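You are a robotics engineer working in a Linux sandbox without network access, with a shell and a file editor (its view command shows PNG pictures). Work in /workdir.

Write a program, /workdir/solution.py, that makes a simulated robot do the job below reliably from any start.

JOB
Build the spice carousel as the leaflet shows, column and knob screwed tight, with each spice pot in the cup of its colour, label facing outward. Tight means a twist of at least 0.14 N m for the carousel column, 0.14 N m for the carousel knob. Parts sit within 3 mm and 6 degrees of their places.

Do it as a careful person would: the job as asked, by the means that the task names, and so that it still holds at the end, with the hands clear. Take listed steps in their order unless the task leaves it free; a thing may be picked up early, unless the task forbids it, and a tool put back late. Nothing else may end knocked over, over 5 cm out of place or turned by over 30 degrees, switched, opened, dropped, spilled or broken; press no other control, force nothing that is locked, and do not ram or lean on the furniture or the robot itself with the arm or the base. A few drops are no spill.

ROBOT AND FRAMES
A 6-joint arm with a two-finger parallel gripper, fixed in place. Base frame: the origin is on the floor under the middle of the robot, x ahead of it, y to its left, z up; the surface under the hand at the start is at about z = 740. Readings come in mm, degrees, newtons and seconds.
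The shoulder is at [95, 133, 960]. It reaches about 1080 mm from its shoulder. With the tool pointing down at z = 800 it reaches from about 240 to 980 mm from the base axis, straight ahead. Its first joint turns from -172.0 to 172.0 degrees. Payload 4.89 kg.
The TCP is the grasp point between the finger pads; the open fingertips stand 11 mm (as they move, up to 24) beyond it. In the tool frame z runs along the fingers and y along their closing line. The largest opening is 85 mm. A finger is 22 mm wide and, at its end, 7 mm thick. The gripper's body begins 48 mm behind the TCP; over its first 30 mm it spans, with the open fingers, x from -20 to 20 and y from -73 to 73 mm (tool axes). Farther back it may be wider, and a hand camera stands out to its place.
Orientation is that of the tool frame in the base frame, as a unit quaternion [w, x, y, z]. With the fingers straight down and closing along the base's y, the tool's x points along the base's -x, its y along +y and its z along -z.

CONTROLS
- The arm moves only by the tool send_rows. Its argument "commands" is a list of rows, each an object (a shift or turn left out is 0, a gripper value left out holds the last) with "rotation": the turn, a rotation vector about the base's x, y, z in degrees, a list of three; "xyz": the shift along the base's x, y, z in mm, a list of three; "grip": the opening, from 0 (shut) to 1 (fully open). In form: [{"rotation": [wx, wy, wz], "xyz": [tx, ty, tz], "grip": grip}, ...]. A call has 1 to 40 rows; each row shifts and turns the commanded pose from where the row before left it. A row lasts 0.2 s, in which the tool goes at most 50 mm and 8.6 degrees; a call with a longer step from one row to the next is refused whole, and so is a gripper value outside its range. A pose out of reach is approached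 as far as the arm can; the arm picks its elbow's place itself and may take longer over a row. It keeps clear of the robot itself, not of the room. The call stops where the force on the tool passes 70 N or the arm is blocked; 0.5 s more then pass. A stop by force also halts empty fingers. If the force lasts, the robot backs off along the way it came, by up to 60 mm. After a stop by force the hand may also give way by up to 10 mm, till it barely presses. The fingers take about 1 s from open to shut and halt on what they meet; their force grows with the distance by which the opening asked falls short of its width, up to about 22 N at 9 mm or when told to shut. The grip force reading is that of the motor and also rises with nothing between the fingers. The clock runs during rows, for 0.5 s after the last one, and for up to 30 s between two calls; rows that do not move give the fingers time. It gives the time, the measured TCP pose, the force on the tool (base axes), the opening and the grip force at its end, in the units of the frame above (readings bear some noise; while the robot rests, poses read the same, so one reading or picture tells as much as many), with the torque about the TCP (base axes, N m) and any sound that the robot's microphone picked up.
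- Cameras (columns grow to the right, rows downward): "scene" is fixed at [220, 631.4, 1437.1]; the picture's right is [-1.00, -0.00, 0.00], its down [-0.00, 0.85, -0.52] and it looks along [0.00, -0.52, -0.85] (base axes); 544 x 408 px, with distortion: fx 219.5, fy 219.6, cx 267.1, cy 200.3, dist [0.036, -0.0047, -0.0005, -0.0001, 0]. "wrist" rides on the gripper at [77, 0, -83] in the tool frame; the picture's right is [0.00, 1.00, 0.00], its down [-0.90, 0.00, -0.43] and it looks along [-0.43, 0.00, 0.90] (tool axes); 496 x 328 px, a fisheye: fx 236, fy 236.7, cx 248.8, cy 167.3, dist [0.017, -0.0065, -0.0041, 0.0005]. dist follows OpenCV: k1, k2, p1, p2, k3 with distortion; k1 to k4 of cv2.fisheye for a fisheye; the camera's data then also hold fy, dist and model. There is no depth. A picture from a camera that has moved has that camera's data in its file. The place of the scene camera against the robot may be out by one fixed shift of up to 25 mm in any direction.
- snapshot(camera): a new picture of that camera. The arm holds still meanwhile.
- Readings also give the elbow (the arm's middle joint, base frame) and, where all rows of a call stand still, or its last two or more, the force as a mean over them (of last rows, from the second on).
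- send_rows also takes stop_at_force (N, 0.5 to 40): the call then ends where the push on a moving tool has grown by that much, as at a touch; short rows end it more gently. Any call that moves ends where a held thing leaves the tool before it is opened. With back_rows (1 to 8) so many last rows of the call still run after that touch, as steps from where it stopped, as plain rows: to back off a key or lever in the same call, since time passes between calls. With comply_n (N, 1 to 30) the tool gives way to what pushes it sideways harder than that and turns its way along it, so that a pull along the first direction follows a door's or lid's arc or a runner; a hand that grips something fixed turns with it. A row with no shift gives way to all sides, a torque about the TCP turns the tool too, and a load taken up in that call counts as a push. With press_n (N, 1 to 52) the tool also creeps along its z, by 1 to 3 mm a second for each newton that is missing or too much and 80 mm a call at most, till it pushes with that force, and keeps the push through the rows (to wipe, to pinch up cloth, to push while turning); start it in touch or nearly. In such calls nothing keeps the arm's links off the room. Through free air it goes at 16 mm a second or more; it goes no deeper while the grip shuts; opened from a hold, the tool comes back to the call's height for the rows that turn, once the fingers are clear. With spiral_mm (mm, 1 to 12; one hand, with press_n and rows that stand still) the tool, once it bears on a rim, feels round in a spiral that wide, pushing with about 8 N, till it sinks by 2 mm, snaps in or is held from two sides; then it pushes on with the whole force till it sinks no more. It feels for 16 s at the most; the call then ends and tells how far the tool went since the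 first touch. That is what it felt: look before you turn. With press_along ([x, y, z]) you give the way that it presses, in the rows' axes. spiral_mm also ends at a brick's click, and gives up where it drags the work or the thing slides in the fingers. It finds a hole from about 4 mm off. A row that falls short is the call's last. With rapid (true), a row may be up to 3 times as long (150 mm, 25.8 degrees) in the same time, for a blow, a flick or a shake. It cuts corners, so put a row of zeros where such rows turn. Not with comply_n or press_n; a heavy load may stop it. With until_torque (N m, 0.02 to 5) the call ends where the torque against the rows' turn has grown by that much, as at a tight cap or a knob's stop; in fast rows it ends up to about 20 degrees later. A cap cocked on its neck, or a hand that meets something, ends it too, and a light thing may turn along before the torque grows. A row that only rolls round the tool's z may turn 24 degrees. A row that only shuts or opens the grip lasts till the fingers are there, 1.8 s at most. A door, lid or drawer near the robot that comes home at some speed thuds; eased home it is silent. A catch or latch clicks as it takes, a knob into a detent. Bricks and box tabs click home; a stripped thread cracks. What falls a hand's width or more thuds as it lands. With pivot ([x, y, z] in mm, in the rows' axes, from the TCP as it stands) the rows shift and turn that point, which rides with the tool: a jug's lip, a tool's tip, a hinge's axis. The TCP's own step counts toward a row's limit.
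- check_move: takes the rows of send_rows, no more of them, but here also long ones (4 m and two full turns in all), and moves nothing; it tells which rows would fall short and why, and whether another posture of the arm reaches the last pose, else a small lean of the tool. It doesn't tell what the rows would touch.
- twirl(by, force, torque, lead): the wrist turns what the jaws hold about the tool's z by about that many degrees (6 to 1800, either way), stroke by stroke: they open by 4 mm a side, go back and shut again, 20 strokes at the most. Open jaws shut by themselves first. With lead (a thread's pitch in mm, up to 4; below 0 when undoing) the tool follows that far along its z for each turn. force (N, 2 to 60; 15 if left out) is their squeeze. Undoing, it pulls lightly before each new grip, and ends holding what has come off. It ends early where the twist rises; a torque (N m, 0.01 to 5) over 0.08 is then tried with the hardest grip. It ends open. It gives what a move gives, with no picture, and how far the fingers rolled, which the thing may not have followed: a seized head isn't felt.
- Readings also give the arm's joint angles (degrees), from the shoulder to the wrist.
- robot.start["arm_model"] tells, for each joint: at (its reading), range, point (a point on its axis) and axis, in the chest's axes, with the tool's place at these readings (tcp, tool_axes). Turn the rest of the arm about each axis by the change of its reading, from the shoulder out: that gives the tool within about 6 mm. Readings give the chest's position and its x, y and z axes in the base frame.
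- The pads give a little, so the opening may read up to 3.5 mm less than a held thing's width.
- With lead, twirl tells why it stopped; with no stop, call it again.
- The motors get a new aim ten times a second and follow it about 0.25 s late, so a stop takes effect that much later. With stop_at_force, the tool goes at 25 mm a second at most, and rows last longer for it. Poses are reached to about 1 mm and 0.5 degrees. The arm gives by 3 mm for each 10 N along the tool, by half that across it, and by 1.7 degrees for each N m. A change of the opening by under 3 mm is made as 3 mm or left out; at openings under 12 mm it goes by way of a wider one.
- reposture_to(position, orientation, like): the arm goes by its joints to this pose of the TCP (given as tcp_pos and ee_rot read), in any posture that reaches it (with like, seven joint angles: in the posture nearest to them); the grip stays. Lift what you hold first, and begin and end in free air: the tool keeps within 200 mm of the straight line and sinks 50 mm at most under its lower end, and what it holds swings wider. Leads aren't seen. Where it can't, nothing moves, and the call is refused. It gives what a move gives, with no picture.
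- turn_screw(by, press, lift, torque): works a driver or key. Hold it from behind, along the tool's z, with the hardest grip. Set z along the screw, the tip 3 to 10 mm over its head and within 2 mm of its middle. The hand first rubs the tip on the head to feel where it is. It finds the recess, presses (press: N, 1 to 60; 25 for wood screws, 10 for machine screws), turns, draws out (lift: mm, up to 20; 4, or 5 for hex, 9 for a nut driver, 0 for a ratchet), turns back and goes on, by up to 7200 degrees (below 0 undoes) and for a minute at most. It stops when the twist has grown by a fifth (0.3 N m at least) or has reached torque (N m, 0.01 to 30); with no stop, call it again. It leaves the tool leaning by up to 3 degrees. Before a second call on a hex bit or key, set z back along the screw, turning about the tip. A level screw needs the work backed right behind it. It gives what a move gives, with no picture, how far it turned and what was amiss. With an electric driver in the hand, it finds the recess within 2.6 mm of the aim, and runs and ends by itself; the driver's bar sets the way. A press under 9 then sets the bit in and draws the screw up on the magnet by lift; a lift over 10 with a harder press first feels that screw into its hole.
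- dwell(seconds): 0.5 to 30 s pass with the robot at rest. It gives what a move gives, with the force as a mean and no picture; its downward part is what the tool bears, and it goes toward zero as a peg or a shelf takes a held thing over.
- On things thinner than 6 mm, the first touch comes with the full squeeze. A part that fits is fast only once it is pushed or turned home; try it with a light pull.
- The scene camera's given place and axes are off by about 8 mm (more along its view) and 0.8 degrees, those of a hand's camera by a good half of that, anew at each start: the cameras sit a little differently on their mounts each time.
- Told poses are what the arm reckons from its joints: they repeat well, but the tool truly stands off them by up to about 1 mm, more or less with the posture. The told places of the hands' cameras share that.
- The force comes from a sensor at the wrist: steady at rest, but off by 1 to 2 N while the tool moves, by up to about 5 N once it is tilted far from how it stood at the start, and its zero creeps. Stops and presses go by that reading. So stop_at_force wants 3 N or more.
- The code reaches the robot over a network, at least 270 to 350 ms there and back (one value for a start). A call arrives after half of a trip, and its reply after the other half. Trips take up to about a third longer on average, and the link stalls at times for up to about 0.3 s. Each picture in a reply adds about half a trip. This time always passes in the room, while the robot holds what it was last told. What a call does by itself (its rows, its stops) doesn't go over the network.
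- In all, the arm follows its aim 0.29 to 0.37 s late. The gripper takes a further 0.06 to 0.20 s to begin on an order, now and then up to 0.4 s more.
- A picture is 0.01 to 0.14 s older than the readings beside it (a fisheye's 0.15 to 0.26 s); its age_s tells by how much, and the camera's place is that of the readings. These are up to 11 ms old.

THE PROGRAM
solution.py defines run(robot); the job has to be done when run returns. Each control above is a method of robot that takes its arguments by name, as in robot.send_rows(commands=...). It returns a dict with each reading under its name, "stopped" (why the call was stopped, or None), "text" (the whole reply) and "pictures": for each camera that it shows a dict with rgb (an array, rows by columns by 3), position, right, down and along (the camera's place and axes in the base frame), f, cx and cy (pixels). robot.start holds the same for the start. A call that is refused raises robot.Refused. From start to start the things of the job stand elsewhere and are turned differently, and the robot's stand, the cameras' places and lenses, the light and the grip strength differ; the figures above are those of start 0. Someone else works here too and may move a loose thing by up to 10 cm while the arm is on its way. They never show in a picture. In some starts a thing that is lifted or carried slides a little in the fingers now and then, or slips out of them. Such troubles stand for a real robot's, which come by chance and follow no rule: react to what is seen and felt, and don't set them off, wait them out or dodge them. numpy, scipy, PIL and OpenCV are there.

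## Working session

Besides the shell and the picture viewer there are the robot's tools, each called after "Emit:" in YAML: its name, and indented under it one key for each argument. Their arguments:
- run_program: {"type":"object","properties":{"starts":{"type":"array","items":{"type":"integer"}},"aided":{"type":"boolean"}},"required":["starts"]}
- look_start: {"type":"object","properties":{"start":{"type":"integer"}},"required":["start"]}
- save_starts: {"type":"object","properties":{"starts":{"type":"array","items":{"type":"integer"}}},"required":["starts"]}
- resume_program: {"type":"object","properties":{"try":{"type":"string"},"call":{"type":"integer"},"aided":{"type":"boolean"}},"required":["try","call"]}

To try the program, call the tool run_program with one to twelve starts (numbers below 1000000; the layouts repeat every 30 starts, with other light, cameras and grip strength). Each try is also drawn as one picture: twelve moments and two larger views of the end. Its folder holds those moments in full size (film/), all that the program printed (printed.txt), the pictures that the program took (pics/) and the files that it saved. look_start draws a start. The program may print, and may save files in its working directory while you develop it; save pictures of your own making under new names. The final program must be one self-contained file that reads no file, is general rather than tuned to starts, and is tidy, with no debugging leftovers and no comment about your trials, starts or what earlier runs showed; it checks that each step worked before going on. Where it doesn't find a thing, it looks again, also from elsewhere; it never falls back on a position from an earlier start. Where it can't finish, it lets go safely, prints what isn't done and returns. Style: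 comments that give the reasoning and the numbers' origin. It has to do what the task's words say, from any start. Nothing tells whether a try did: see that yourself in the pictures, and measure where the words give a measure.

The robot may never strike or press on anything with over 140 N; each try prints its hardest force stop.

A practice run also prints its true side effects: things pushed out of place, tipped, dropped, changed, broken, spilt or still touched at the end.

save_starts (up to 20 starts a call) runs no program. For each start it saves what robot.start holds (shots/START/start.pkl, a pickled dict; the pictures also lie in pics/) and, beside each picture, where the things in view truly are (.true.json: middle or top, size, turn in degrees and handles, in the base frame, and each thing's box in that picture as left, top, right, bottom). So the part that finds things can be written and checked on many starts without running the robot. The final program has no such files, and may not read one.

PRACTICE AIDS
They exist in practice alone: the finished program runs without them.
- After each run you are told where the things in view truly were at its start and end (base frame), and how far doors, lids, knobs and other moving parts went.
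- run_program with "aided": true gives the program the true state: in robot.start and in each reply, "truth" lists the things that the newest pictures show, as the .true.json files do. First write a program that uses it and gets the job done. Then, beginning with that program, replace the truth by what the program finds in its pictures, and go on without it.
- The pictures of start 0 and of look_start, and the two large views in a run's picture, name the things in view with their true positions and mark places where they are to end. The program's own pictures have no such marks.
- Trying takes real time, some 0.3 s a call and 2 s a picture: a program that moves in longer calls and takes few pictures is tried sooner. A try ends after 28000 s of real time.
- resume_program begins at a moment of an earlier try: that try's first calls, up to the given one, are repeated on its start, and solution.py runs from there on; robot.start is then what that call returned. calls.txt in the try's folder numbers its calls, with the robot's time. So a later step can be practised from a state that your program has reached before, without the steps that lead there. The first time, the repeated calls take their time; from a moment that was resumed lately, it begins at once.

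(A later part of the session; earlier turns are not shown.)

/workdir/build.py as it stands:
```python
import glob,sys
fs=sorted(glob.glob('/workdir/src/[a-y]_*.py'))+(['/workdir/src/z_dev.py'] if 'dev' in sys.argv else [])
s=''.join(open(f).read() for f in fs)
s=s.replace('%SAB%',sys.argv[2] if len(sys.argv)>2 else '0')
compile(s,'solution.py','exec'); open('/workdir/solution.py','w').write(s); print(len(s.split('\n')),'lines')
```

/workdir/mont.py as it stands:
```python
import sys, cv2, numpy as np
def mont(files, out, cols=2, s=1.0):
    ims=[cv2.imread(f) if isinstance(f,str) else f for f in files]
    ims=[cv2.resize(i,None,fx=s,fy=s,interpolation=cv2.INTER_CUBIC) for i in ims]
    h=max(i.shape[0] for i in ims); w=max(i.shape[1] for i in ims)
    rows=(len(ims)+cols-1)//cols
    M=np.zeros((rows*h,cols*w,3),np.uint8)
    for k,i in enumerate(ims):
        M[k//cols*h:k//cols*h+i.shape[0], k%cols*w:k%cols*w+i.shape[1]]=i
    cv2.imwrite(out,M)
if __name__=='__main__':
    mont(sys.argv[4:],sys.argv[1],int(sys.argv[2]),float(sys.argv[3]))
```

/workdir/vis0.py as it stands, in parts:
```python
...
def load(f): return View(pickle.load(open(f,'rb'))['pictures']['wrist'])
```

```bash
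cd /workdir; python3 build.py; grep -c -i sabotage solution.py; for s in 94 95 97 101; do echo "== $s"; grep -E "SABOTAGE|SLIP|PRINT|FORCED|MOVED" runs/026_start$s/log.txt | cut -c1-170 | head -16; done
```

```text
1895 lines
0
== 94
[47 111] SABOTAGE first bearing
[48 116] PRINT At the first bearing: the arm stopped on its way (sabotage).
[130 320] PRINT At the first bearing: the first bearing is not to be found.
[214 531] PRINT At the first bearing: the first bearing is not to be found.
[315 797] PRINT At the first bearing: the first bearing is not where it was.
[411 1048] PRINT At the first bearing: the red pot is not where it was.
[459 1157] PRINT At the red pot: the red pot is not to be found.
[507 1278] PRINT At the red pot: the red pot is not to be found.
[541 1374] PRINT At the first bearing: the first bearing is not where it was.
[624 1564] PRINT At the first bearing: the first bearing is not to be found.
[705 1755] PRINT At the first bearing: the first bearing is not to be found.
[790 1950] PRINT At the first bearing: the first bearing is not to be found.
[874 2140] PRINT At the first bearing: the first bearing is not to be found.
[929 2280] PRINT At the first bearing: the first bearing is not where it was.
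[1017 2481] PRINT At the first bearing: the first bearing is not to be found.
[1100 2673] PRINT At the first bearing: the first bearing is not to be found.
== 95
[46 103] SABOTAGE first bearing
[47 107] PRINT At the first bearing: the arm stopped on its way (sabotage).
[103 304] MOVED carousel column [385.0, 407.0, 861.0] -22.0 -> [385.0, 407.0, 857.0] -2.0 tilt 0
[104 358] MOVED carousel column [385.0, 407.0, 857.0] -2.0 -> [385.0, 407.0, 856.0] -20.0 tilt 0
[146 452] SABOTAGE yellow pot
[147 457] PRINT At the yellow pot: the arm stopped on its way (sabotage).
[228 702] PRINT At the yellow pot: the yellow pot is not to be found.
[313 947] PRINT At the yellow pot: the yellow pot is not to be found.
[396 1195] PRINT At the yellow pot: the yellow pot is not to be found.
[478 1404] PRINT At the yellow pot: the yellow pot is not to be found.
[560 1616] PRINT At the yellow pot: the yellow pot is not to be found.
[637 1817] PRINT At the yellow pot: the yellow pot is not to be found.
[718 2028] PRINT At the yellow pot: the yellow pot is not to be found.
[802 2248] PRINT At the yellow pot: the yellow pot is not to be found.
[885 2463] PRINT At the yellow pot: the yellow pot is not to be found.
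[967 2676] PRINT At the yellow pot: the yellow pot is not to be found.
== 97
[44 105] SABOTAGE first bearing
[45 108] PRINT At the first bearing: the arm stopped on its way (sabotage).
[111 344] MOVED carousel column [421.0, 371.0, 861.0] -5.0 -> [421.0, 371.0, 857.0] 5.0 tilt 0
[112 399] MOVED carousel column [421.0, 371.0, 857.0] 5.0 -> [421.0, 371.0, 856.0] -5.0 tilt 0
[122 418] SABOTAGE red pot
[123 422] MOVED garlic pot [283.0, 595.0, 777.0] 68.0 -> [285.0, 590.0, 777.0] 65.0 tilt 0
[123 422] PRINT At the red pot: the arm stopped on its way (sabotage).
[166 548] PRINT At the red pot: the red pot is not where it was.
[220 702] FORCED stage 0
[272 856] PRINT The label of the red pot looks 4 degrees off.
[336 1025] SLIP second bearing true [599.0, 47.0, 757.0] yaw -3.0 tilt 90 | est-true [13.4, -64.8, 77.0] dyaw 93.0 tilt 0.5
[336 1025] PRINT At the second bearing: the arm stopped on its way (stopped in row 8: the held thing left the tool; the commanded pose is now the measured one).
[419 1221] PRINT At the second bearing: the second bearing is not to be found.
[502 1406] PRINT At the second bearing: the second bearing is not to be found.
[584 1596] PRINT At the second bearing: the second bearing is not to be found.
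[664 1786] PRINT At the second bearing: the second bearing is not to be found.
== 101
[57 131] SABOTAGE black wheel
[58 134] PRINT At the black wheel: the arm stopped on its way (sabotage).
[94 255] SABOTAGE column
[95 261] PRINT At the column: the arm stopped on its way (sabotage).
[176 579] SABOTAGE blue pot
[177 586] MOVED leaflet [583.0, 549.0, 873.0] -43.0 -> [586.0, 552.0, 873.0] -43.0 tilt 0
[177 586] PRINT At the blue pot: the arm stopped on its way (sabotage).
[261 828] PRINT At the blue pot: the blue pot is not to be found.
[344 1068] PRINT At the blue pot: the blue pot is not to be found.
[427 1286] PRINT At the blue pot: the blue pot is not to be found.
[510 1491] PRINT At the blue pot: the blue pot is not to be found.
[595 1707] PRINT At the blue pot: the blue pot is not to be found.
[676 1920] PRINT At the blue pot: the blue pot is not to be found.
[758 2135] PRINT At the blue pot: the blue pot is not to be found.
[839 2349] PRINT At the blue pot: the blue pot is not to be found.
[923 2560] PRINT At the blue pot: the blue pot is not to be found.
```

Emit:
run_program:
  starts: [102,103]

```text
start 102: the program ran to its end; ended at 1045 s after 304 calls; force stops 0; side effects: none; picture: runs/027_start102/film.png
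truly, at the start (base frame, mm): carousel base middle [491.0, 301.0, 773.0], turned -45.0 degrees; thrust bearing middle [554.0, 422.0, 744.0], turned -132.0 degrees; black carousel wheel middle [259.0, 363.0, 755.0], turned -59.0 degrees; chilli pot middle [465.0, 554.0, 777.0], turned -161.0 degrees; curry pot middle [594.0, -85.0, 777.0], turned -154.0 degrees; pepper pot middle [89.0, 414.0, 777.0], turned 131.0 degrees; salt pot middle [665.0, -48.0, 777.0], turned -107.0 degrees; thrust bearing middle [722.0, 215.0, 744.0], turned -74.0 degrees; white carousel wheel middle [529.0, 91.0, 755.0], turned -25.0 degrees; five spice pot middle [796.0, -65.0, 777.0], turned -11.0 degrees; garlic pot middle [140.0, 655.0, 777.0], turned 121.0 degrees; cumin pot middle [97.0, 502.0, 777.0], turned -41.0 degrees; ginger pot middle [770.0, 123.0, 777.0], turned 137.0 degrees; carousel column middle [661.0, 326.0, 801.0], turned -48.0 degrees; carousel knob middle [404.0, 489.0, 758.0], turned -23.0 degrees
truly, at the end (base frame, mm): black carousel wheel middle [492.0, 301.0, 778.0], turned -95.0 degrees; chilli pot middle [426.0, 306.0, 804.0], turned -95.0 degrees; salt pot middle [498.0, 367.0, 804.0], turned 176.0 degrees; white carousel wheel middle [492.0, 300.0, 889.0], turned -93.0 degrees; five spice pot middle [425.0, 303.0, 915.0], turned -93.0 degrees; garlic pot middle [488.0, 234.0, 915.0], turned -2.0 degrees; cumin pot middle [557.0, 298.0, 915.0], turned 89.0 degrees; ginger pot middle [494.0, 367.0, 915.0], turned 176.0 degrees; carousel knob middle [491.0, 301.0, 923.0], turned -28.0 degrees; leaflet middle [761.0, 420.0, 873.0], turned -48.0 degrees
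At the yellow pot: the yellow pot is not where it was.
At the blue pot: the blue pot has slid down the fingers.
The carousel is built.

start 103: the program ran to its end; ended at 1163 s after 363 calls; force stops 0; side effects: none; picture: runs/027_start103/film.png
truly, at the start (base frame, mm): carousel base middle [491.0, 442.0, 773.0], turned -45.0 degrees; thrust bearing middle [284.0, 774.0, 744.0], turned -40.0 degrees; black carousel wheel middle [276.0, 474.0, 755.0], turned -63.0 degrees; chilli pot middle [206.0, 797.0, 777.0], turned 41.0 degrees; curry pot middle [741.0, 43.0, 777.0], turned 56.0 degrees; pepper pot middle [89.0, 715.0, 777.0], turned -139.0 degrees; salt pot middle [860.0, 92.0, 777.0], turned 47.0 degrees; thrust bearing middle [716.0, 369.0, 744.0], turned 6.0 degrees; white carousel wheel middle [529.0, 232.0, 755.0], turned -25.0 degrees; five spice pot middle [680.0, 120.0, 777.0], turned 23.0 degrees; garlic pot middle [375.0, 740.0, 777.0], turned 31.0 degrees; cumin pot middle [352.0, 636.0, 777.0], turned -39.0 degrees; ginger pot middle [608.0, 62.0, 777.0], turned -142.0 degrees; carousel column middle [646.0, 398.0, 801.0], turned -52.0 degrees; carousel knob middle [203.0, 660.0, 758.0], turned -141.0 degrees
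truly, at the end (base frame, mm): black carousel wheel middle [492.0, 442.0, 778.0], turned -97.0 degrees; chilli pot middle [426.0, 450.0, 804.0], turned -95.0 degrees; salt pot middle [501.0, 508.0, 804.0], turned 173.0 degrees; white carousel wheel middle [492.0, 442.0, 889.0], turned -99.0 degrees; five spice pot middle [427.0, 453.0, 915.0], turned -99.0 degrees; garlic pot middle [481.0, 377.0, 915.0], turned -9.0 degrees; cumin pot middle [558.0, 432.0, 915.0], turned 81.0 degrees; ginger pot middle [502.0, 508.0, 915.0], turned 172.0 degrees; carousel knob middle [491.0, 442.0, 923.0], turned -147.0 degrees; leaflet middle [670.0, 667.0, 873.0], turned -51.0 degrees
The label of the red pot looks 5 degrees off.
At the green pot: the arm stopped on its way (stopped in row 7: the held thing left the tool; the commanded pose is now the measured one).
At the teal pot: the arm stopped on its way (stopped in row 4: the held thing left the tool; the commanded pose is now the measured one).
The carousel is built.
```

```bash
cd /workdir; cat src/e_finding.py; cat src/d_vision.py
```

```text
# ---------------------------------------------------------------- finding things

# Hues of lids and cups once the picture is balanced on the white wheel.
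HUES = {'red': 2, 'orange': 23, 'yellow': 50, 'green': 127, 'teal': 180, 'blue': 222, 'purple': 272, 'pink': 335}
# The circles (radius, height) by which an upright part is first spotted.  The column's
# chrome mirrors the table, so no single one of its circles shows well.
RINGS = {'base': [(79.5, 8)], 'wheel': [(96.5, 4)], 'pot': [(21, LID_TOP)], 'knob': [(13, 36)],
         'column': [(13, 0), (13, 70), (4, 123)], 'bearing': [(17.7, 9)]}
# Circles (radius, height, facing) that show a part's own colour.  They face up (1), outward (0) or down (-1).
PATCHES = {'base': [(40, 8, 1), (65, 8, 1)], 'pot': [(12, LID_TOP, 1), (22, 62, 0), (22, 67, 0), (22, 14, 0)],
           'knob': [(7, 36, 1), (15, 8, 0), (11, 0, -1)], 'column': [(10, 70, 1)], 'bearing': [(12, 9, 1)]}
# A part in its true pose agrees with the pictures by about 0.5 (chrome) to 0.9, a chance match by up to 0.3.
LEAST_AGREEMENT = {'base': 0.5, 'wheel': 0.5, 'pot': 0.42, 'knob': 0.38, 'column': 0.3, 'bearing': 0.35}
CIRCLE = heading(np.arange(0, 360, 20))


def level_grid(centre, half, cell):
    count = math.ceil(half / cell)
    x, y = np.meshgrid(*[cell * np.arange(-count, count + 1.0)] * 2)
    return np.stack([x, y, 0 * x], -1) + centre


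def ring_map(views, grid, radius, height, slack=0):
    """For each cell of a level grid, how well the views show a circle at that height above it."""
    cell = grid[0, 1, 0] - grid[0, 0, 0]
    around = level_grid(np.zeros(3), radius + cell, cell)
    ring = np.maximum(0, 1 - abs(norm(around) - radius) / cell)
    ring, twice = ring / ring.sum(), heading(2 * bearing_of(around))
    total, weights = 0, 0.5       # half a view of doubt keeps a single glimpse from winning
    for view in views:
        pixels = view.project(grid + UP * height).astype(np.float32)
        seen = view.sees(pixels) & (norm(grid - view.eye) < 2 * (view.eye[2] - grid[0, 0, 2]))
        field = sample(view.edges, pixels)
        half_angle = np.arctan2(field[..., 1], field[..., 0]) / 2
        normal = np.dstack([np.cos(half_angle), np.sin(half_angle)])
        down, across = ((slope * normal).sum(2) for slope in np.gradient(pixels, axis=(0, 1)))
        strength = seen * norm(field) / (across ** 2 + down ** 2 + 1e-9)
        response = (cv2.filter2D(strength * (across ** 2 - down ** 2), -1, ring * twice[..., 0])
                    + cv2.filter2D(strength * 2 * across * down, -1, ring * twice[..., 1]))
        size = 2 * round(slack / cell) + 1
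        total = total + cv2.dilate(response, np.ones((size, size), np.uint8))
        weights = weights + cv2.filter2D(seen.astype(np.float32), -1, ring)
    return total / weights


def peaks(merit, grid, count, apart):
    merit, found = merit.copy(), []
    for _ in range(count):
        found.append(grid.reshape(-1, 3)[merit.argmax()])
        merit[norm(grid - found[-1]) < apart] = -1
    return found


def colour_at(points, views, others=(), normals=UP):
    """The median colour of a patch over the views that show it, or None."""
    colours = []
    for view in views:
        pixels = view.project(points)
        # At a grazing angle a glossy face mirrors the table.
        seen = view.sees(pixels) & ((unit(view.eye - points) * normals).sum(1) > 0.35)
        for other in others:
            seen &= ~other.hides(points, view.eye)
        if seen.sum() > 3:
            colours.append(np.median(sample(view.image, pixels[seen]), 0))
    return np.median(colours, 0) if colours else None


def plate_colour(wheel, views):
    between_cups = np.concatenate([r * heading(np.arange(45, 360, 90)) for r in (50, 65, 80)])
    return colour_at(apply(wheel.pose, between_cups + UP * PLATE_TOP), views, [wheel])


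def tint(colour):
    """A colour with its brightness taken out, so that shadows do not count."""
    level_of = np.log(np.maximum(colour, 0) + 6)
    return level_of - level_of.mean(-1, keepdims=True)


def read_label(pot, views, others=()):
    """Spins the pot's frame till its x axis meets the white dot on the lid, which marks the label's side.

    Tells whether most of the dot's rim shows as a step from light to dark.
    Glare on the lid may be as bright as the dot, but it has no such step.
    """
    angles = np.arange(0, 360, 2)
    dots = (DOT_CIRCLE * heading(angles) + UP * DOT_HEIGHT)[:, None]
    steps, weights = 0, 1e-9
    for view in views:
        inner, outer = (view.project(apply(pot.pose, dots + (DOT_RADIUS + off) * CIRCLE)) for off in (-1.1, 1.1))
        # The weakest colour channel parts white from every lid colour.
        light, dark = sample(view.image, inner).min(-1), sample(view.image, outer).min(-1)
        from_above = unit(apply(inverse(pot.pose), view.eye) - UP * LID_TOP)[2] > 0.3
        weight = from_above * view.sees(outer).all(-1) / view.pixel_size(pot.middle) ** 2
        steps, weights = steps + weight * np.tanh(20 * (light - dark) / (light + 5)).mean(-1), weights + weight
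    steps = steps / weights
    if steps.max() < 0.5:
        return False
    near = wrap(angles - angles[steps.argmax()])
    bump = np.maximum(steps - 0.6 * steps.max(), 0) * (abs(near) < 30)
    pot.pose, pot.fallen = pot.pose @ spun(angles[steps.argmax()] + near @ bump / bump.sum()), False
    # A degree is only 0.23 mm on the lid, so dot and outline are then fitted together with everything else left free.
    trial, axes = pot.at(pot.pose), pot.pose[:3, :3].T
    fit([trial], views, Freedom(1.5 * axes, axes * [[1.5], [1.5], [8]], apply(pot.pose, UP * LID_TOP)), others)
    pot.pose = pot.pose @ spun(turn_between(pot.pose, trial.pose) @ axes[2])
    return True


# ---------------------------------------------------------------- pictures

CAMERA_PLACE = np.array([77.0, 0.0, -83.0])     # in the tool frame, as the task gives it


class Camera:
    """The wrist camera's mount.  `error` is its true pose in the frame of the told one."""

    def __init__(self, start, tool):
        self.told = np.eye(4)
        self.told[:3, :3] = tool[:3, :3].T @ self.axes(start['pictures']['wrist'])
        self.told[:3, 3] = CAMERA_PLACE
        self.error = np.eye(4)

    @staticmethod
    def axes(picture):
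        return Rotation.from_matrix(np.column_stack([picture[k] for k in ('right', 'down', 'along')])).as_matrix()


class View:
    """One picture of the wrist camera, with the means to look up places and edges in it."""

    def __init__(self, picture, camera, tcp, opening):
        self.lens, self.camera = picture, camera
        self.image = picture['rgb'].astype(np.float32)
        # The told camera position is off by a shift that is fixed in the room, so it is rebuilt from the TCP.
        self.told = np.eye(4)
        self.told[:3, :3] = camera.axes(picture)
        self.tool = self.told @ inverse(camera.told)
        self.tool[:3, 3] = tcp
        self.told[:3, 3] = apply(self.tool, CAMERA_PLACE)
        self.opening = opening
        self.free = self.free_of_hand()
        self.edges = edge_field(self.image)

    @property
    def pose(self):
        return self.told @ self.camera.error

    @property
    def eye(self):
        return self.pose[:3, 3]

    def project(self, points, place=None):
        place = self.pose if place is None else place
        x, y, z = np.moveaxis((points - place[:3, 3]) @ place[:3, :3], -1, 0)
        lens, k = self.lens, self.lens['dist']
        radius = np.hypot(x, y) + 1e-9
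        angle = np.minimum(np.arctan2(radius, z), 1.4)
        a2 = angle * angle
        scale = angle * (1 + a2 * (k[0] + a2 * (k[1] + a2 * (k[2] + a2 * k[3])))) / radius
        return np.stack([lens['cx'] + lens['f'] * x * scale, lens['cy'] + lens['fy'] * y * scale], -1)

    def free_of_hand(self):
        """The mask of pixels inside the lens's circle that do not show the hand."""
        mask = np.zeros(self.image.shape[:2], np.uint8)
        cv2.circle(mask, (round(self.lens['cx']), round(self.lens['cy'])), round(1.06 * self.lens['f']), 1, -1)
        for box in hand_boxes(self.opening):
            for side in box_points(*box, spacing=8):
                self.blank(mask, apply(self.tool, side))
        return cv2.erode(mask, np.ones((5, 5), np.uint8), borderType=cv2.BORDER_CONSTANT, borderValue=0)

    def free_of(self, things):
        """The mask of pixels that show neither the hand nor any of the things."""
        mask = np.ones_like(self.free)
        for thing in things:
            self.blank(mask, apply(thing.pose, thing.rim_points()))
        return self.free & cv2.erode(mask, np.ones((7, 7), np.uint8))

    def blank(self, mask, points):
        cv2.fillConvexPoly(mask, cv2.convexHull(self.project(points).round().astype(np.int32)), 0)

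    def sees(self, pixels):
        return sample(self.free, pixels, cv2.INTER_NEAREST) > 0

    def pixel_size(self, point):
        return norm(point - self.eye) / self.lens['f']


def sample(image, pixels, how=cv2.INTER_LINEAR):
    """The image's values at an array of pixel positions; zero outside."""
    flat = pixels.reshape(-1, 2).astype(np.float32)
    padded = np.resize(flat, (len(flat) // 1000 + 1, 1000, 2))      # remap wants a picture of modest sides
    values = cv2.remap(image, padded, None, how)
    return values.reshape(-1, *image.shape[2:])[:len(flat)].reshape(pixels.shape[:-1] + image.shape[2:])


def edge_field(image):
    """Per pixel the edge's normal, as a vector at twice its angle so that its sign does not matter.

    The length nears 1 for any edge that stands well out of the picture's grain.
    """
    smooth = cv2.GaussianBlur(np.sqrt(np.maximum(image, 0) + 10), (0, 0), 0.7)
    gx, gy = cv2.Sobel(smooth, -1, 1, 0), cv2.Sobel(smooth, -1, 0, 1)
    xx, yy, xy = (gx * gx).sum(2), (gy * gy).sum(2), (gx * gy).sum(2)
    power = xx + yy
    grain = np.median(power[power > 0]) if power.any() else 1
    return np.dstack([xx - yy, 2 * xy]) / (power + 8 * grain)[..., None]


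class Trace:
    """The stretches of a part's outline that one view shows."""

    def __init__(self, part, view, others=()):
        self.view = view
        points, directions = part.outline(view.eye, 2 * view.pixel_size(part.middle))
        world = apply(part.pose, points)
        seen = view.sees(view.project(world)) & ~part.hides(world, view.eye)
        facing = max(1, (~part.hides(world, view.eye)).sum())
        for other in others:
            if other is not part and seen.any():
                seen[seen] = ~other.hides(world[seen], view.eye)
        self.share = seen.sum() / facing
        self.points = world[seen]
        self.pixels = view.project(self.points)
        self.along = unit(view.project(self.points + 0.1 * directions[seen] @ part.pose[:3, :3].T) - self.pixels)
        self.normal = self.along[:, ::-1] * [1, -1]

    def support(self, pixels=None):
        """Per point, from -1 to 1, whether the picture has an edge that runs as the outline does."""
        pixels = self.pixels if pixels is None else pixels
        nx, ny = self.normal.T
        field = sample(self.view.edges, pixels)
        return field[..., 0] * (nx * nx - ny * ny) + field[..., 1] * 2 * nx * ny

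    def offsets(self, reach):
        """How far along each normal the picture's edge lies, and a weight for it."""
        steps = np.arange(-reach - 1, reach + 1.01, 0.25)
        line = self.pixels[:, None] + steps[:, None] * self.normal[:, None]
        profile = sum(sample(self.view.image, line + k * self.along[:, None], cv2.INTER_CUBIC) for k in (-1, 0, 1))
        slope, steps = norm(profile[:, 6:] - profile[:, :-6]), steps[3:-3]
        left, mid, right = slope[:, :-2], slope[:, 1:-1], slope[:, 2:]
        merit = np.where((mid > left) & (mid >= right), mid, 0) * np.exp(-(steps[1:-1] / reach) ** 2)
        pick = np.arange(len(merit)), merit.argmax(1)
        fine = np.clip((left - right)[pick] / (2 * (left - 2 * mid + right)[pick] - 1e-6), -1, 1)
        offset = steps[1:-1][pick[1]] + 0.25 * fine
        support = self.support(self.pixels + offset[:, None] * self.normal)
        return offset, np.maximum(support, 0) ** 2 * (merit[pick] > 0)

    def response(self, motions):
        """Pixels along the normal that each point moves under each of the small motions."""
        return np.stack([((self.view.project(apply(M, self.points)) - self.pixels) * self.normal).sum(1)
                         for M in motions], 1)


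class Freedom:
    """The ways in which a part's pose may differ from the guess, each with its likely size."""

    def __init__(self, slides=(), turns=(), pivot=(0, 0, 0)):
        self.twists = np.array([[*s, 0, 0, 0] for s in slides] + [[0, 0, 0, *t] for t in turns], float)
        self.pivot = np.array(pivot, float)

    def motion(self, amounts):
        """The motion for amounts given in units of the likely sizes."""
        twist = amounts @ self.twists
        return pose(self.pivot + twist[:3], twist[3:]) @ pose(-self.pivot)

    def probes(self):
        return [self.motion(0.01 * row) for row in np.eye(len(self.twists))]


def level(part, spread=5.0):
    """The freedom of a part that rests on something level.  An upright round part's outline does not tell its spin."""
    turns = [UP * spread] if part.kind == 'wheel' or 5 < tilt_of(part.pose) < 175 else []
    return Freedom([(spread, 0, 0), (0, spread, 0)], turns, part.middle)


def tipping(part, spread):
    """The freedom of a part that may be propped up anyhow."""
    axes = part.pose[:3, :3].T
    return Freedom(spread * np.eye(3), spread * axes[:3 if part.kind == 'wheel' else 2] * min(2, 60 / part.extent), part.middle)


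def traces_of(parts, views, others=()):
    """The outlines of which enough shows to measure by.  Of a large part a short arc will do."""
    traces = [Trace(part, view, others) for part in parts for view in views]
    return [t for t in traces if t.share > 0.3 or len(t.points) > 50]


def agreement(traces):
    return float(np.concatenate([t.support() for t in traces]).mean()) if traces else 0.0


def robust_step(response, offset, weight, drift):
    """Least squares in which far-off edges count little; `drift` pulls back towards the first guess."""
    step = np.zeros(response.shape[1])
    for scale in (1.5, 1.0, 0.7, 0.5, 0.5):
        # Neighbouring points err together, so each counts as if it were good to a pixel only.
        w = weight / (1 + ((offset - response @ step) / scale) ** 2)
        step = np.linalg.solve((response.T * w) @ response + np.eye(len(step)), (response.T * w) @ offset - drift)
    return step


def fit(parts, views, freedom, others=(), search=0.0):
    """Moves the parts, as one body, onto their edges in the views.  Returns the agreement, 1 at best.

    With `search`, poses up to that many likely sizes away are tried first.
    """
    total = np.zeros(len(freedom.twists))
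    for reach in ([None] if search else []) + [3, 2, 1.5]:
        traces = traces_of(parts, views, others)
        if not traces:
            return 0.0
        if reach:
            offset, weight = np.concatenate([t.offsets(reach) for t in traces], 1)
            response = np.concatenate([t.response(freedom.probes()) for t in traces]) * 100
            step = robust_step(response, offset, weight, total)
        else:
            step = coarse_search(traces, freedom, search)
        for part in parts:
            part.pose = freedom.motion(step) @ part.pose
        total += step
    return agreement(traces_of(parts, views, others))


def coarse_search(traces, freedom, search):
    """The amounts of motion, on a grid two pixels fine, that put most of the outline on edges."""
    flows = [np.stack([t.view.project(apply(M, t.points)) - t.pixels for M in freedom.probes()]) * 100 for t in traces]
    speed = np.max([norm(flow).mean(1) for flow in flows], 0) * search
    counts = np.ceil(speed / 2 * min(1, (6000 / np.prod(speed + 1)) ** (1 / len(speed)))).astype(int)
    grid = np.array(list(itertools.product(*[np.linspace(-search, search, 2 * n + 1) for n in counts])))
    merit = np.concatenate([sum(t.support(t.pixels + np.tensordot(batch, flow, 1)).sum(1) for t, flow in zip(traces, flows))
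                            for batch in np.array_split(grid, len(grid) // 300 + 1)])      # to spare the memory
    return grid[(merit * (1 - 0.1 * (grid ** 2).mean(1) / search ** 2)).argmax()]


def calibrate(camera, parts, views):
    """Fits the camera's mounting error and the places of the large parts to all views at once.

    The error turns with the hand while the parts stay, so views from different sides tell them apart.
    """
    mount = Freedom(np.eye(3) * 5, np.eye(3) * 0.7)      # the task: a good half of 8 mm and 0.8 degrees
    total = np.zeros(6)
    for reach in (8, 6, 4, 3, 2, 1.5, 1.5):
        freedoms = [level(part) for part in parts]
        ends = np.cumsum([6] + [len(f.twists) for f in freedoms])
        rows, found = [], []
        for part, freedom, first in zip(parts, freedoms, ends):
            for trace in traces_of([part], views, parts):
                place = trace.view.pose
                row = np.zeros((len(trace.points), ends[-1]))
                row[:, :6] = trace.response([place @ inverse(place @ M) for M in mount.probes()])
                row[:, first:first + len(freedom.twists)] = trace.response(freedom.probes())
                rows.append(row * 100)
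                found.append(trace.offsets(reach))
        offset, weight = np.concatenate(found, 1)
        coarse = max(1, reach / 2)
        step = robust_step(np.concatenate(rows) / coarse, offset / coarse, weight, np.pad(total, (0, ends[-1] - 6)))
        total += step[:6]
        camera.error = mount.motion(total)
        for part, freedom, first in zip(parts, freedoms, ends):
            part.pose = freedom.motion(step[first:first + len(freedom.twists)]) @ part.pose
    for view in views:
        view.free = view.free_of_hand()
```

```bash
cd /workdir; cat > t.py <<'E'
from off import *
ims=[]
for s,c0,n in ((95,147,3),(97,336,3),(101,177,3),(94,48,3)):
    fs=[f for f in sorted(glob.glob('runs/026_start%d/snap_*.pkl'%s)) if int(f.split('_')[-1][:-4])>c0][:n]
    for f in fs:
        r=pickle.load(open(f,'rb')); im=r['pictures']['wrist']['rgb'][...,::-1].copy(); cv2.putText(im,f[9:],(5,15),0,.5,(0,255,255)); ims.append(im)
mont(ims,'o.png',3)
E
python3 t.py; for s in 95 97 101 94; do du -sh runs/026_start$s; done; df -h /workdir | tail -1
```

```text
523M	runs/026_start95
492M	runs/026_start97
527M	runs/026_start101
438M	runs/026_start94
/dev/vda        252G  7.6G   74G  10% /
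```

View /workdir/o.png

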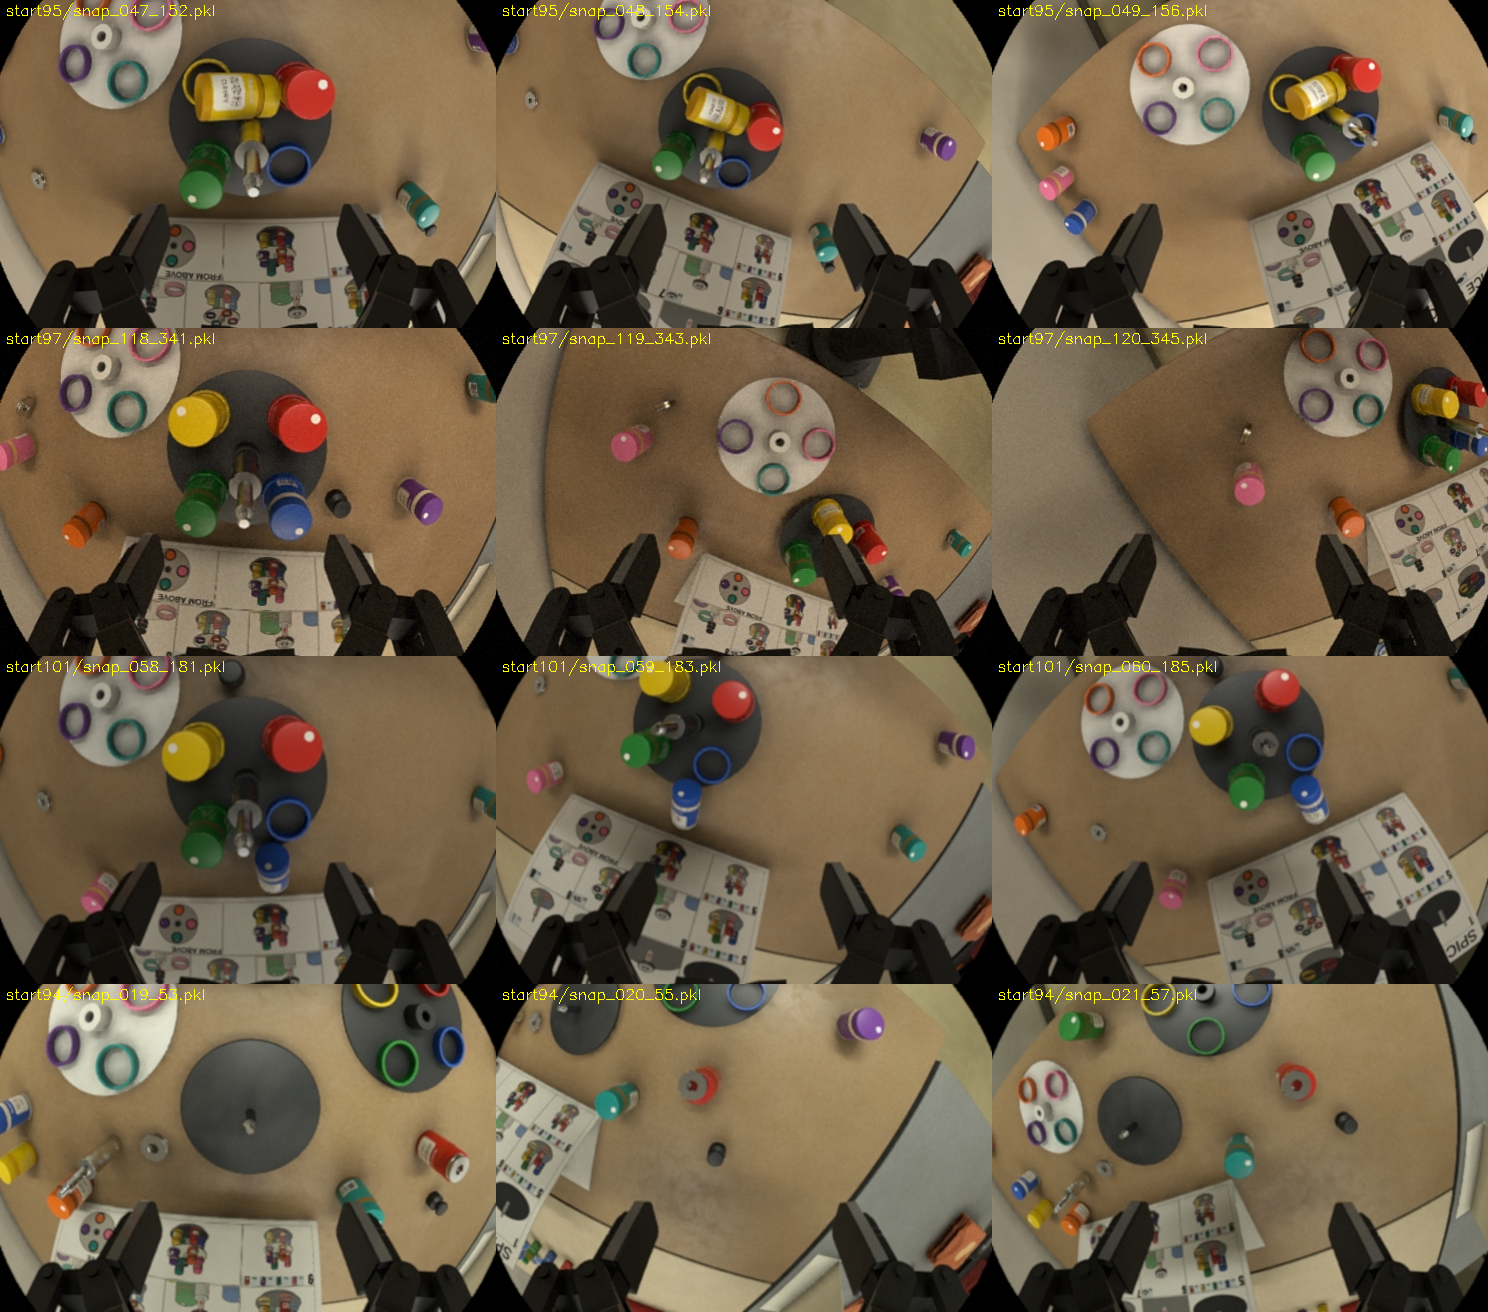

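```bash
cd /workdir; for a in "95 147" "97 336" "101 177"; do set -- $a; echo "== $1"; awk -v c=$2 '{split(substr($1,2),q," "); if (q[1]+0>c) print}' runs/026_start$1/log.txt | grep -E "settle|spot " | head -36 | sed 's/true.*| //; s/settle [a-z]* [a-z]* //' | cut -c1-130 | awk '{ if ($0 ~ /spot/ || $0 ~ /agree 0\.[2-9]/) print}'; done; grep -E "settle.*agree 0.[3-9]|plan_grasp|PRINT" runs/026_start97/log.txt | tail -22 | cut -c1-200
```

```text
== 95
[156 472]   at [383.4, 339.9, 740.03] agree 0.39 est-true [15.8, -21.5, -42.0] dyaw -53.1 tilt 90.0 cpu 0.7
[156 472]   at [421.47, 489.24, 740.03] agree 0.32 est-true [25.7, 91.7, -42.0] dyaw -49.2 tilt 90.0 cpu 0.6
[156 472]   at [440.65, 407.24, 767.03] agree 0.54 est-true [83.3, 32.1, -0.2] dyaw 40.0 tilt 0.0 cpu 0.7
[156 472]   at [424.55, 446.13, 767.03] agree 0.3 est-true [26.6, 77.8, -15.0] dyaw -27.4 tilt 90.0 cpu 0.7
[156 472]   at [385.65, 462.24, 767.03] agree 0.31 est-true [16.1, 73.5, -15.0] dyaw -60.4 tilt 90.0 cpu 0.7
[156 472]   at [346.76, 446.13, 767.03] agree 0.24 est-true [8.0, 75.9, -0.2] dyaw 40.0 tilt 180.0 cpu 0.7
[156 472]   at [330.65, 407.24, 767.03] agree 0.42 est-true [-48.9, 40.9, -0.2] dyaw 40.0 tilt 180.0 cpu 0.8
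[156 472]   at [346.76, 368.34, 767.03] agree 0.45 est-true [4.6, 2.8, -15.0] dyaw -1.2 tilt 90.0 cpu 0.9
[156 472]   at [385.65, 352.24, 767.03] agree 0.45 est-true [4.8, 2.7, -15.0] dyaw -1.2 tilt 90.0 cpu 0.9
[156 472]   at [424.55, 368.34, 767.03] agree 0.27 est-true [82.0, 30.3, -0.8] dyaw 39.9 tilt 174.5 cpu 0.7
[156 472]   at [440.65, 407.24, 783.03] agree 0.32 est-true [78.7, 26.4, 10.6] dyaw 40.0 tilt 2.6 cpu 0.7
[156 472]   at [424.55, 446.13, 783.03] agree 0.23 est-true [39.0, 96.3, 1.0] dyaw -111.7 tilt 90.0 cpu 0.7
[156 472]   at [385.65, 462.24, 783.03] agree 0.25 est-true [16.8, 65.3, 1.0] dyaw -44.8 tilt 90.0 cpu 0.7
[156 472]   at [346.76, 446.13, 783.03] agree 0.22 est-true [4.2, 63.9, 15.8] dyaw 40.0 tilt 180.0 cpu 0.7
[156 472]   at [330.65, 407.24, 783.03] agree 0.25 est-true [-48.6, 36.4, 2.4] dyaw 39.8 tilt 174.5 cpu 0.8
[156 472]   at [346.76, 368.34, 783.03] agree 0.47 est-true [1.4, -1.7, 1.9] dyaw -3.1 tilt 77.0 cpu 0.8
[156 472]   at [385.65, 352.24, 783.03] agree 0.47 est-true [1.5, -1.7, 1.8] dyaw -3.1 tilt 77.0 cpu 0.9
[156 472]   at [424.55, 368.34, 783.03] agree 0.31 est-true [78.7, 26.2, 11.0] dyaw 40.0 tilt 3.0 cpu 0.8
[162 503]   at [451.29, 403.1, 768.03] agree 0.46 est-true [83.1, 32.3, 0.8] dyaw 40.0 tilt 0.0 cpu 1.8
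[168 521]   at [369.44, 369.32, 776.42] agree 0.38 est-true [-0.8, 0.9, 1.5] dyaw -7.2 tilt 104.2 cpu 1.9
[168 521] spot yellow pot -> False est-true [15.4, -31.1, -27.2] dyaw -52.3 tilt 0.0  cpu 22.8
[184 548]   at [383.4, 339.9, 740.03] agree 0.41 est-true [11.8, -13.4, -27.2] dyaw 40.0 tilt 180.0 cpu 0.8
== 97
[345 1040]   at [350.4, 50.97, 739.93] agree 0.43 est-true [-233.0, 12.4, 0.4] dyaw -41.0 tilt 103.1 cpu 0.3
[345 1040]   at [328.58, 62.61, 739.93] agree 0.41 est-true [-254.5, 34.1, 0.6] dyaw -41.9 tilt 103.3 cpu 0.3
[345 1040]   at [538.58, -141.39, 739.93] agree 0.39 est-true [-70.2, -168.5, 1.6] dyaw 45.9 tilt 101.8 cpu 0.3
[345 1040]   at [382.58, 23.61, 739.93] agree 0.44 est-true [-212.1, -8.1, 1.1] dyaw -49.2 tilt 103.2 cpu 0.3
[345 1040]   at [343.58, 29.61, 739.93] agree 0.41 est-true [-228.9, 8.3, 0.4] dyaw -41.1 tilt 103.0 cpu 0.3
[358 1075]   at [364.96, 59.42, 739.93] agree 0.26 est-true [-238.8, 22.7, 0.6] dyaw -41.2 tilt 90.0 cpu 1.9
[358 1075] spot second bearing -> False est-true [-38.4, 42.6, -12.6] dyaw 101.6 tilt 0.0  cpu 6.9
[375 1103]   at [211.58, 190.66, 739.93] agree 0.21 est-true [-209.3, -174.7, -0.4] dyaw 154.0 tilt 90.0 cpu 0.5
[375 1103]   at [505.2, 710.14, 739.93] agree 0.23 est-true [106.6, 329.3, -0.4] dyaw 155.6 tilt 90.0 cpu 0.6
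[375 1103]   at [382.31, 332.25, 766.93] agree 0.31 est-true [-65.1, -67.0, 26.6] dyaw 63.6 tilt 90.0 cpu 0.6
[375 1103]   at [460.09, 332.25, 766.93] agree 0.2 est-true [62.3, -24.3, 26.6] dyaw -86.0 tilt 90.0 cpu 0.6
[375 1103]   at [476.2, 371.14, 782.93] agree 0.26 est-true [58.6, 1.5, 29.4] dyaw -166.0 tilt 0.0 cpu 0.5
[375 1103]   at [382.31, 410.03, 782.93] agree 0.24 est-true [-9.3, 50.3, 42.7] dyaw 55.7 tilt 85.2 cpu 0.8
[375 1103]   at [382.31, 332.25, 782.93] agree 0.21 est-true [-18.2, -66.0, 26.9] dyaw -166.0 tilt 0.7 cpu 0.7
[375 1103]   at [421.2, 316.14, 782.93] agree 0.25 est-true [17.1, -70.7, 42.2] dyaw -167.3 tilt 88.3 cpu 0.5
== 101
[185 601]   at [388.68, 375.28, 739.03] agree 0.61 est-true [-67.9, -46.8, -0.2] dyaw -39.0 tilt 0.0 cpu 0.6
[185 601]   at [423.88, 417.88, 739.03] agree 0.45 est-true [-22.6, -18.1, -15.0] dyaw 175.4 tilt 90.0 cpu 0.7
[185 601]   at [457.68, 459.28, 739.03] agree 0.5 est-true [5.1, 3.3, -15.3] dyaw -168.4 tilt 73.0 cpu 0.7
[185 601]   at [481.68, 486.28, 739.03] agree 0.33 est-true [11.9, 17.1, -15.0] dyaw -166.0 tilt 90.0 cpu 0.7
[185 601]   at [430.68, 435.28, 739.03] agree 0.45 est-true [-22.6, -18.1, -15.0] dyaw 175.3 tilt 90.0 cpu 0.6
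[185 601]   at [439.67, 335.46, 766.03] agree 0.48 est-true [4.7, -103.7, 26.8] dyaw -39.0 tilt 0.0 cpu 0.8
[185 601]   at [384.67, 390.46, 766.03] agree 0.42 est-true [-35.7, -29.0, 12.0] dyaw 166.7 tilt 90.0 cpu 0.9
[185 601]   at [345.78, 374.35, 766.03] agree 0.33 est-true [-71.5, -46.0, 26.5] dyaw -39.2 tilt 8.9 cpu 0.8
[185 601]   at [329.67, 335.46, 766.03] agree 0.5 est-true [-125.8, -111.8, 24.0] dyaw -39.0 tilt 1.4 cpu 0.8
[185 601]   at [384.67, 280.46, 766.03] agree 0.5 est-true [-55.5, -172.9, 25.0] dyaw -39.0 tilt 1.1 cpu 0.8
[185 601]   at [439.67, 335.46, 782.03] agree 0.23 est-true [2.6, -103.8, 28.7] dyaw -38.9 tilt 176.6 cpu 0.9
[185 601]   at [384.67, 390.46, 782.03] agree 0.36 est-true [-72.0, -47.4, 36.6] dyaw -39.2 tilt 10.9 cpu 1.0
[185 601]   at [329.67, 335.46, 782.03] agree 0.3 est-true [-127.9, -109.2, 28.1] dyaw -38.9 tilt 4.7 cpu 0.9
[185 601]   at [384.67, 280.46, 782.03] agree 0.35 est-true [-58.8, -168.4, 42.8] dyaw -39.0 tilt 180.0 cpu 0.9
[192 636]   at [377.07, 396.16, 739.03] agree 0.25 est-true [-68.7, -50.3, -15.0] dyaw -161.7 tilt 90.0 cpu 1.8
[199 655] spot blue pot -> False est-true [-56.3, -67.7, -0.2] dyaw 58.0 tilt 0.0  cpu 24.2
[216 682]   at [388.68, 375.28, 739.03] agree 0.31 est-true [-62.9, -49.0, -15.0] dyaw -99.4 tilt 90.0 cpu 0.8
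[1469 3661] plan_grasp second bearing (None,) tilt 90 -> None cpu 0.3
[1469 3661] plan_grasp second bearing (None,) tilt 90 -> None cpu 0.0
[1469 3661] plan_grasp second bearing (None,) tilt 90 -> None cpu 0.3
[1469 3661] plan_grasp second bearing (None,) tilt 90 -> None cpu 0.0
[1469 3661] plan_grasp second bearing (None,) tilt 90 -> None cpu 0.3
[1469 3661] PRINT At the second bearing: the second bearing cannot be reached.
[1478 3682]   settle second bearing at [278.11, 124.68, 739.93] agree 0.3 true [421.0, 372.0, 758.0] yaw -104.0 tilt 0 | est-true [-127.6, -248.6, -0.4] dyaw 103.5 tilt 90.0 cpu 0.3
[1478 3682]   settle second bearing at [398.5, 258.62, 739.93] agree 0.35 true [421.0, 372.0, 758.0] yaw -104.0 tilt 0 | est-true [-10.5, -93.2, -0.4] dyaw 122.8 tilt 90.7 cpu 0.4
[1478 3682]   settle second bearing at [381.83, 409.7, 766.93] agree 0.34 true [421.0, 372.0, 758.0] yaw -104.0 tilt 0 | est-true [-51.8, 22.5, 26.2] dyaw -139.0 tilt 85.1 cpu 0.4
[1508 3748]   settle second bearing at [432.51, 314.05, 782.54] agree 0.47 true [421.0, 372.0, 758.0] yaw -104.0 tilt 0 | est-true [2.7, -48.5, 42.0] dyaw -99.0 tilt 84.4 cpu 0.5
[1508 3748]   settle second bearing at [95.09, 161.71, 739.93] agree 0.41 true [421.0, 372.0, 758.0] yaw -104.0 tilt 0 | est-true [-339.2, -185.2, -0.4] dyaw 14.9 tilt 90.0 cpu 0.3
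[1508 3748]   settle second bearing at [9.72, 385.81, 739.93] agree 0.36 true [421.0, 372.0, 758.0] yaw -104.0 tilt 0 | est-true [-420.8, -10.9, -0.4] dyaw -178.1 tilt 90.0 cpu 0.3
[1508 3748]   settle second bearing at [381.83, 331.91, 766.93] agree 0.3 true [421.0, 372.0, 758.0] yaw -104.0 tilt 0 | est-true [-65.2, -66.8, 26.6] dyaw 60.7 tilt 90.0 cpu 0.5
[1508 3748]   settle second bearing at [381.83, 331.91, 782.93] agree 0.34 true [421.0, 372.0, 758.0] yaw -104.0 tilt 0 | est-true [-12.9, -61.2, 29.4] dyaw -166.0 tilt 0.0 cpu 0.6
[1540 3823]   settle second bearing at [78.35, 573.33, 739.93] agree 0.3 true [421.0, 372.0, 758.0] yaw -104.0 tilt 0 | est-true [-355.5, 190.8, -0.4] dyaw 74.3 tilt 90.0 cpu 0.4
[1540 3823]   settle second bearing at [711.72, 388.81, 739.93] agree 0.31 true [421.0, 372.0, 758.0] yaw -104.0 tilt 0 | est-true [286.3, -7.3, 0.0] dyaw -36.0 tilt 96.2 cpu 0.6
[1540 3823]   settle second bearing at [501.72, 724.81, 739.93] agree 0.32 true [421.0, 372.0, 758.0] yaw -104.0 tilt 0 | est-true [75.9, 355.5, -0.4] dyaw -35.8 tilt 90.0 cpu 0.6
[1540 3823]   settle second bearing at [381.83, 409.7, 766.93] agree 0.3 true [421.0, 372.0, 758.0] yaw -104.0 tilt 0 | est-true [-58.4, 23.7, 26.8] dyaw -108.0 tilt 85.6 cpu 0.6
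[1540 3823]   settle second bearing at [381.83, 409.7, 782.93] agree 0.32 true [421.0, 372.0, 758.0] yaw -104.0 tilt 0 | est-true [-62.4, 23.8, 42.5] dyaw -99.3 tilt 87.1 cpu 0.6
[1540 3823]   settle second bearing at [459.61, 331.91, 782.93] agree 0.34 true [421.0, 372.0, 758.0] yaw -104.0 tilt 0 | est-true [14.7, -64.8, 42.6] dyaw -142.3 tilt 90.0 cpu 0.6
[1554 3872]   settle second bearing at [358.65, 395.79, 782.6] agree 0.41 true [421.0, 372.0, 758.0] yaw -104.0 tilt 0 | est-true [-83.7, 5.6, 42.3] dyaw 15.6 tilt 90.0 cpu 0.7
[1556 3878] PRINT Not done, because the second bearing does not come right. Still to be mounted: second bearing, white wheel, knob, orange pot, teal pot, purple pot, pink pot.
```

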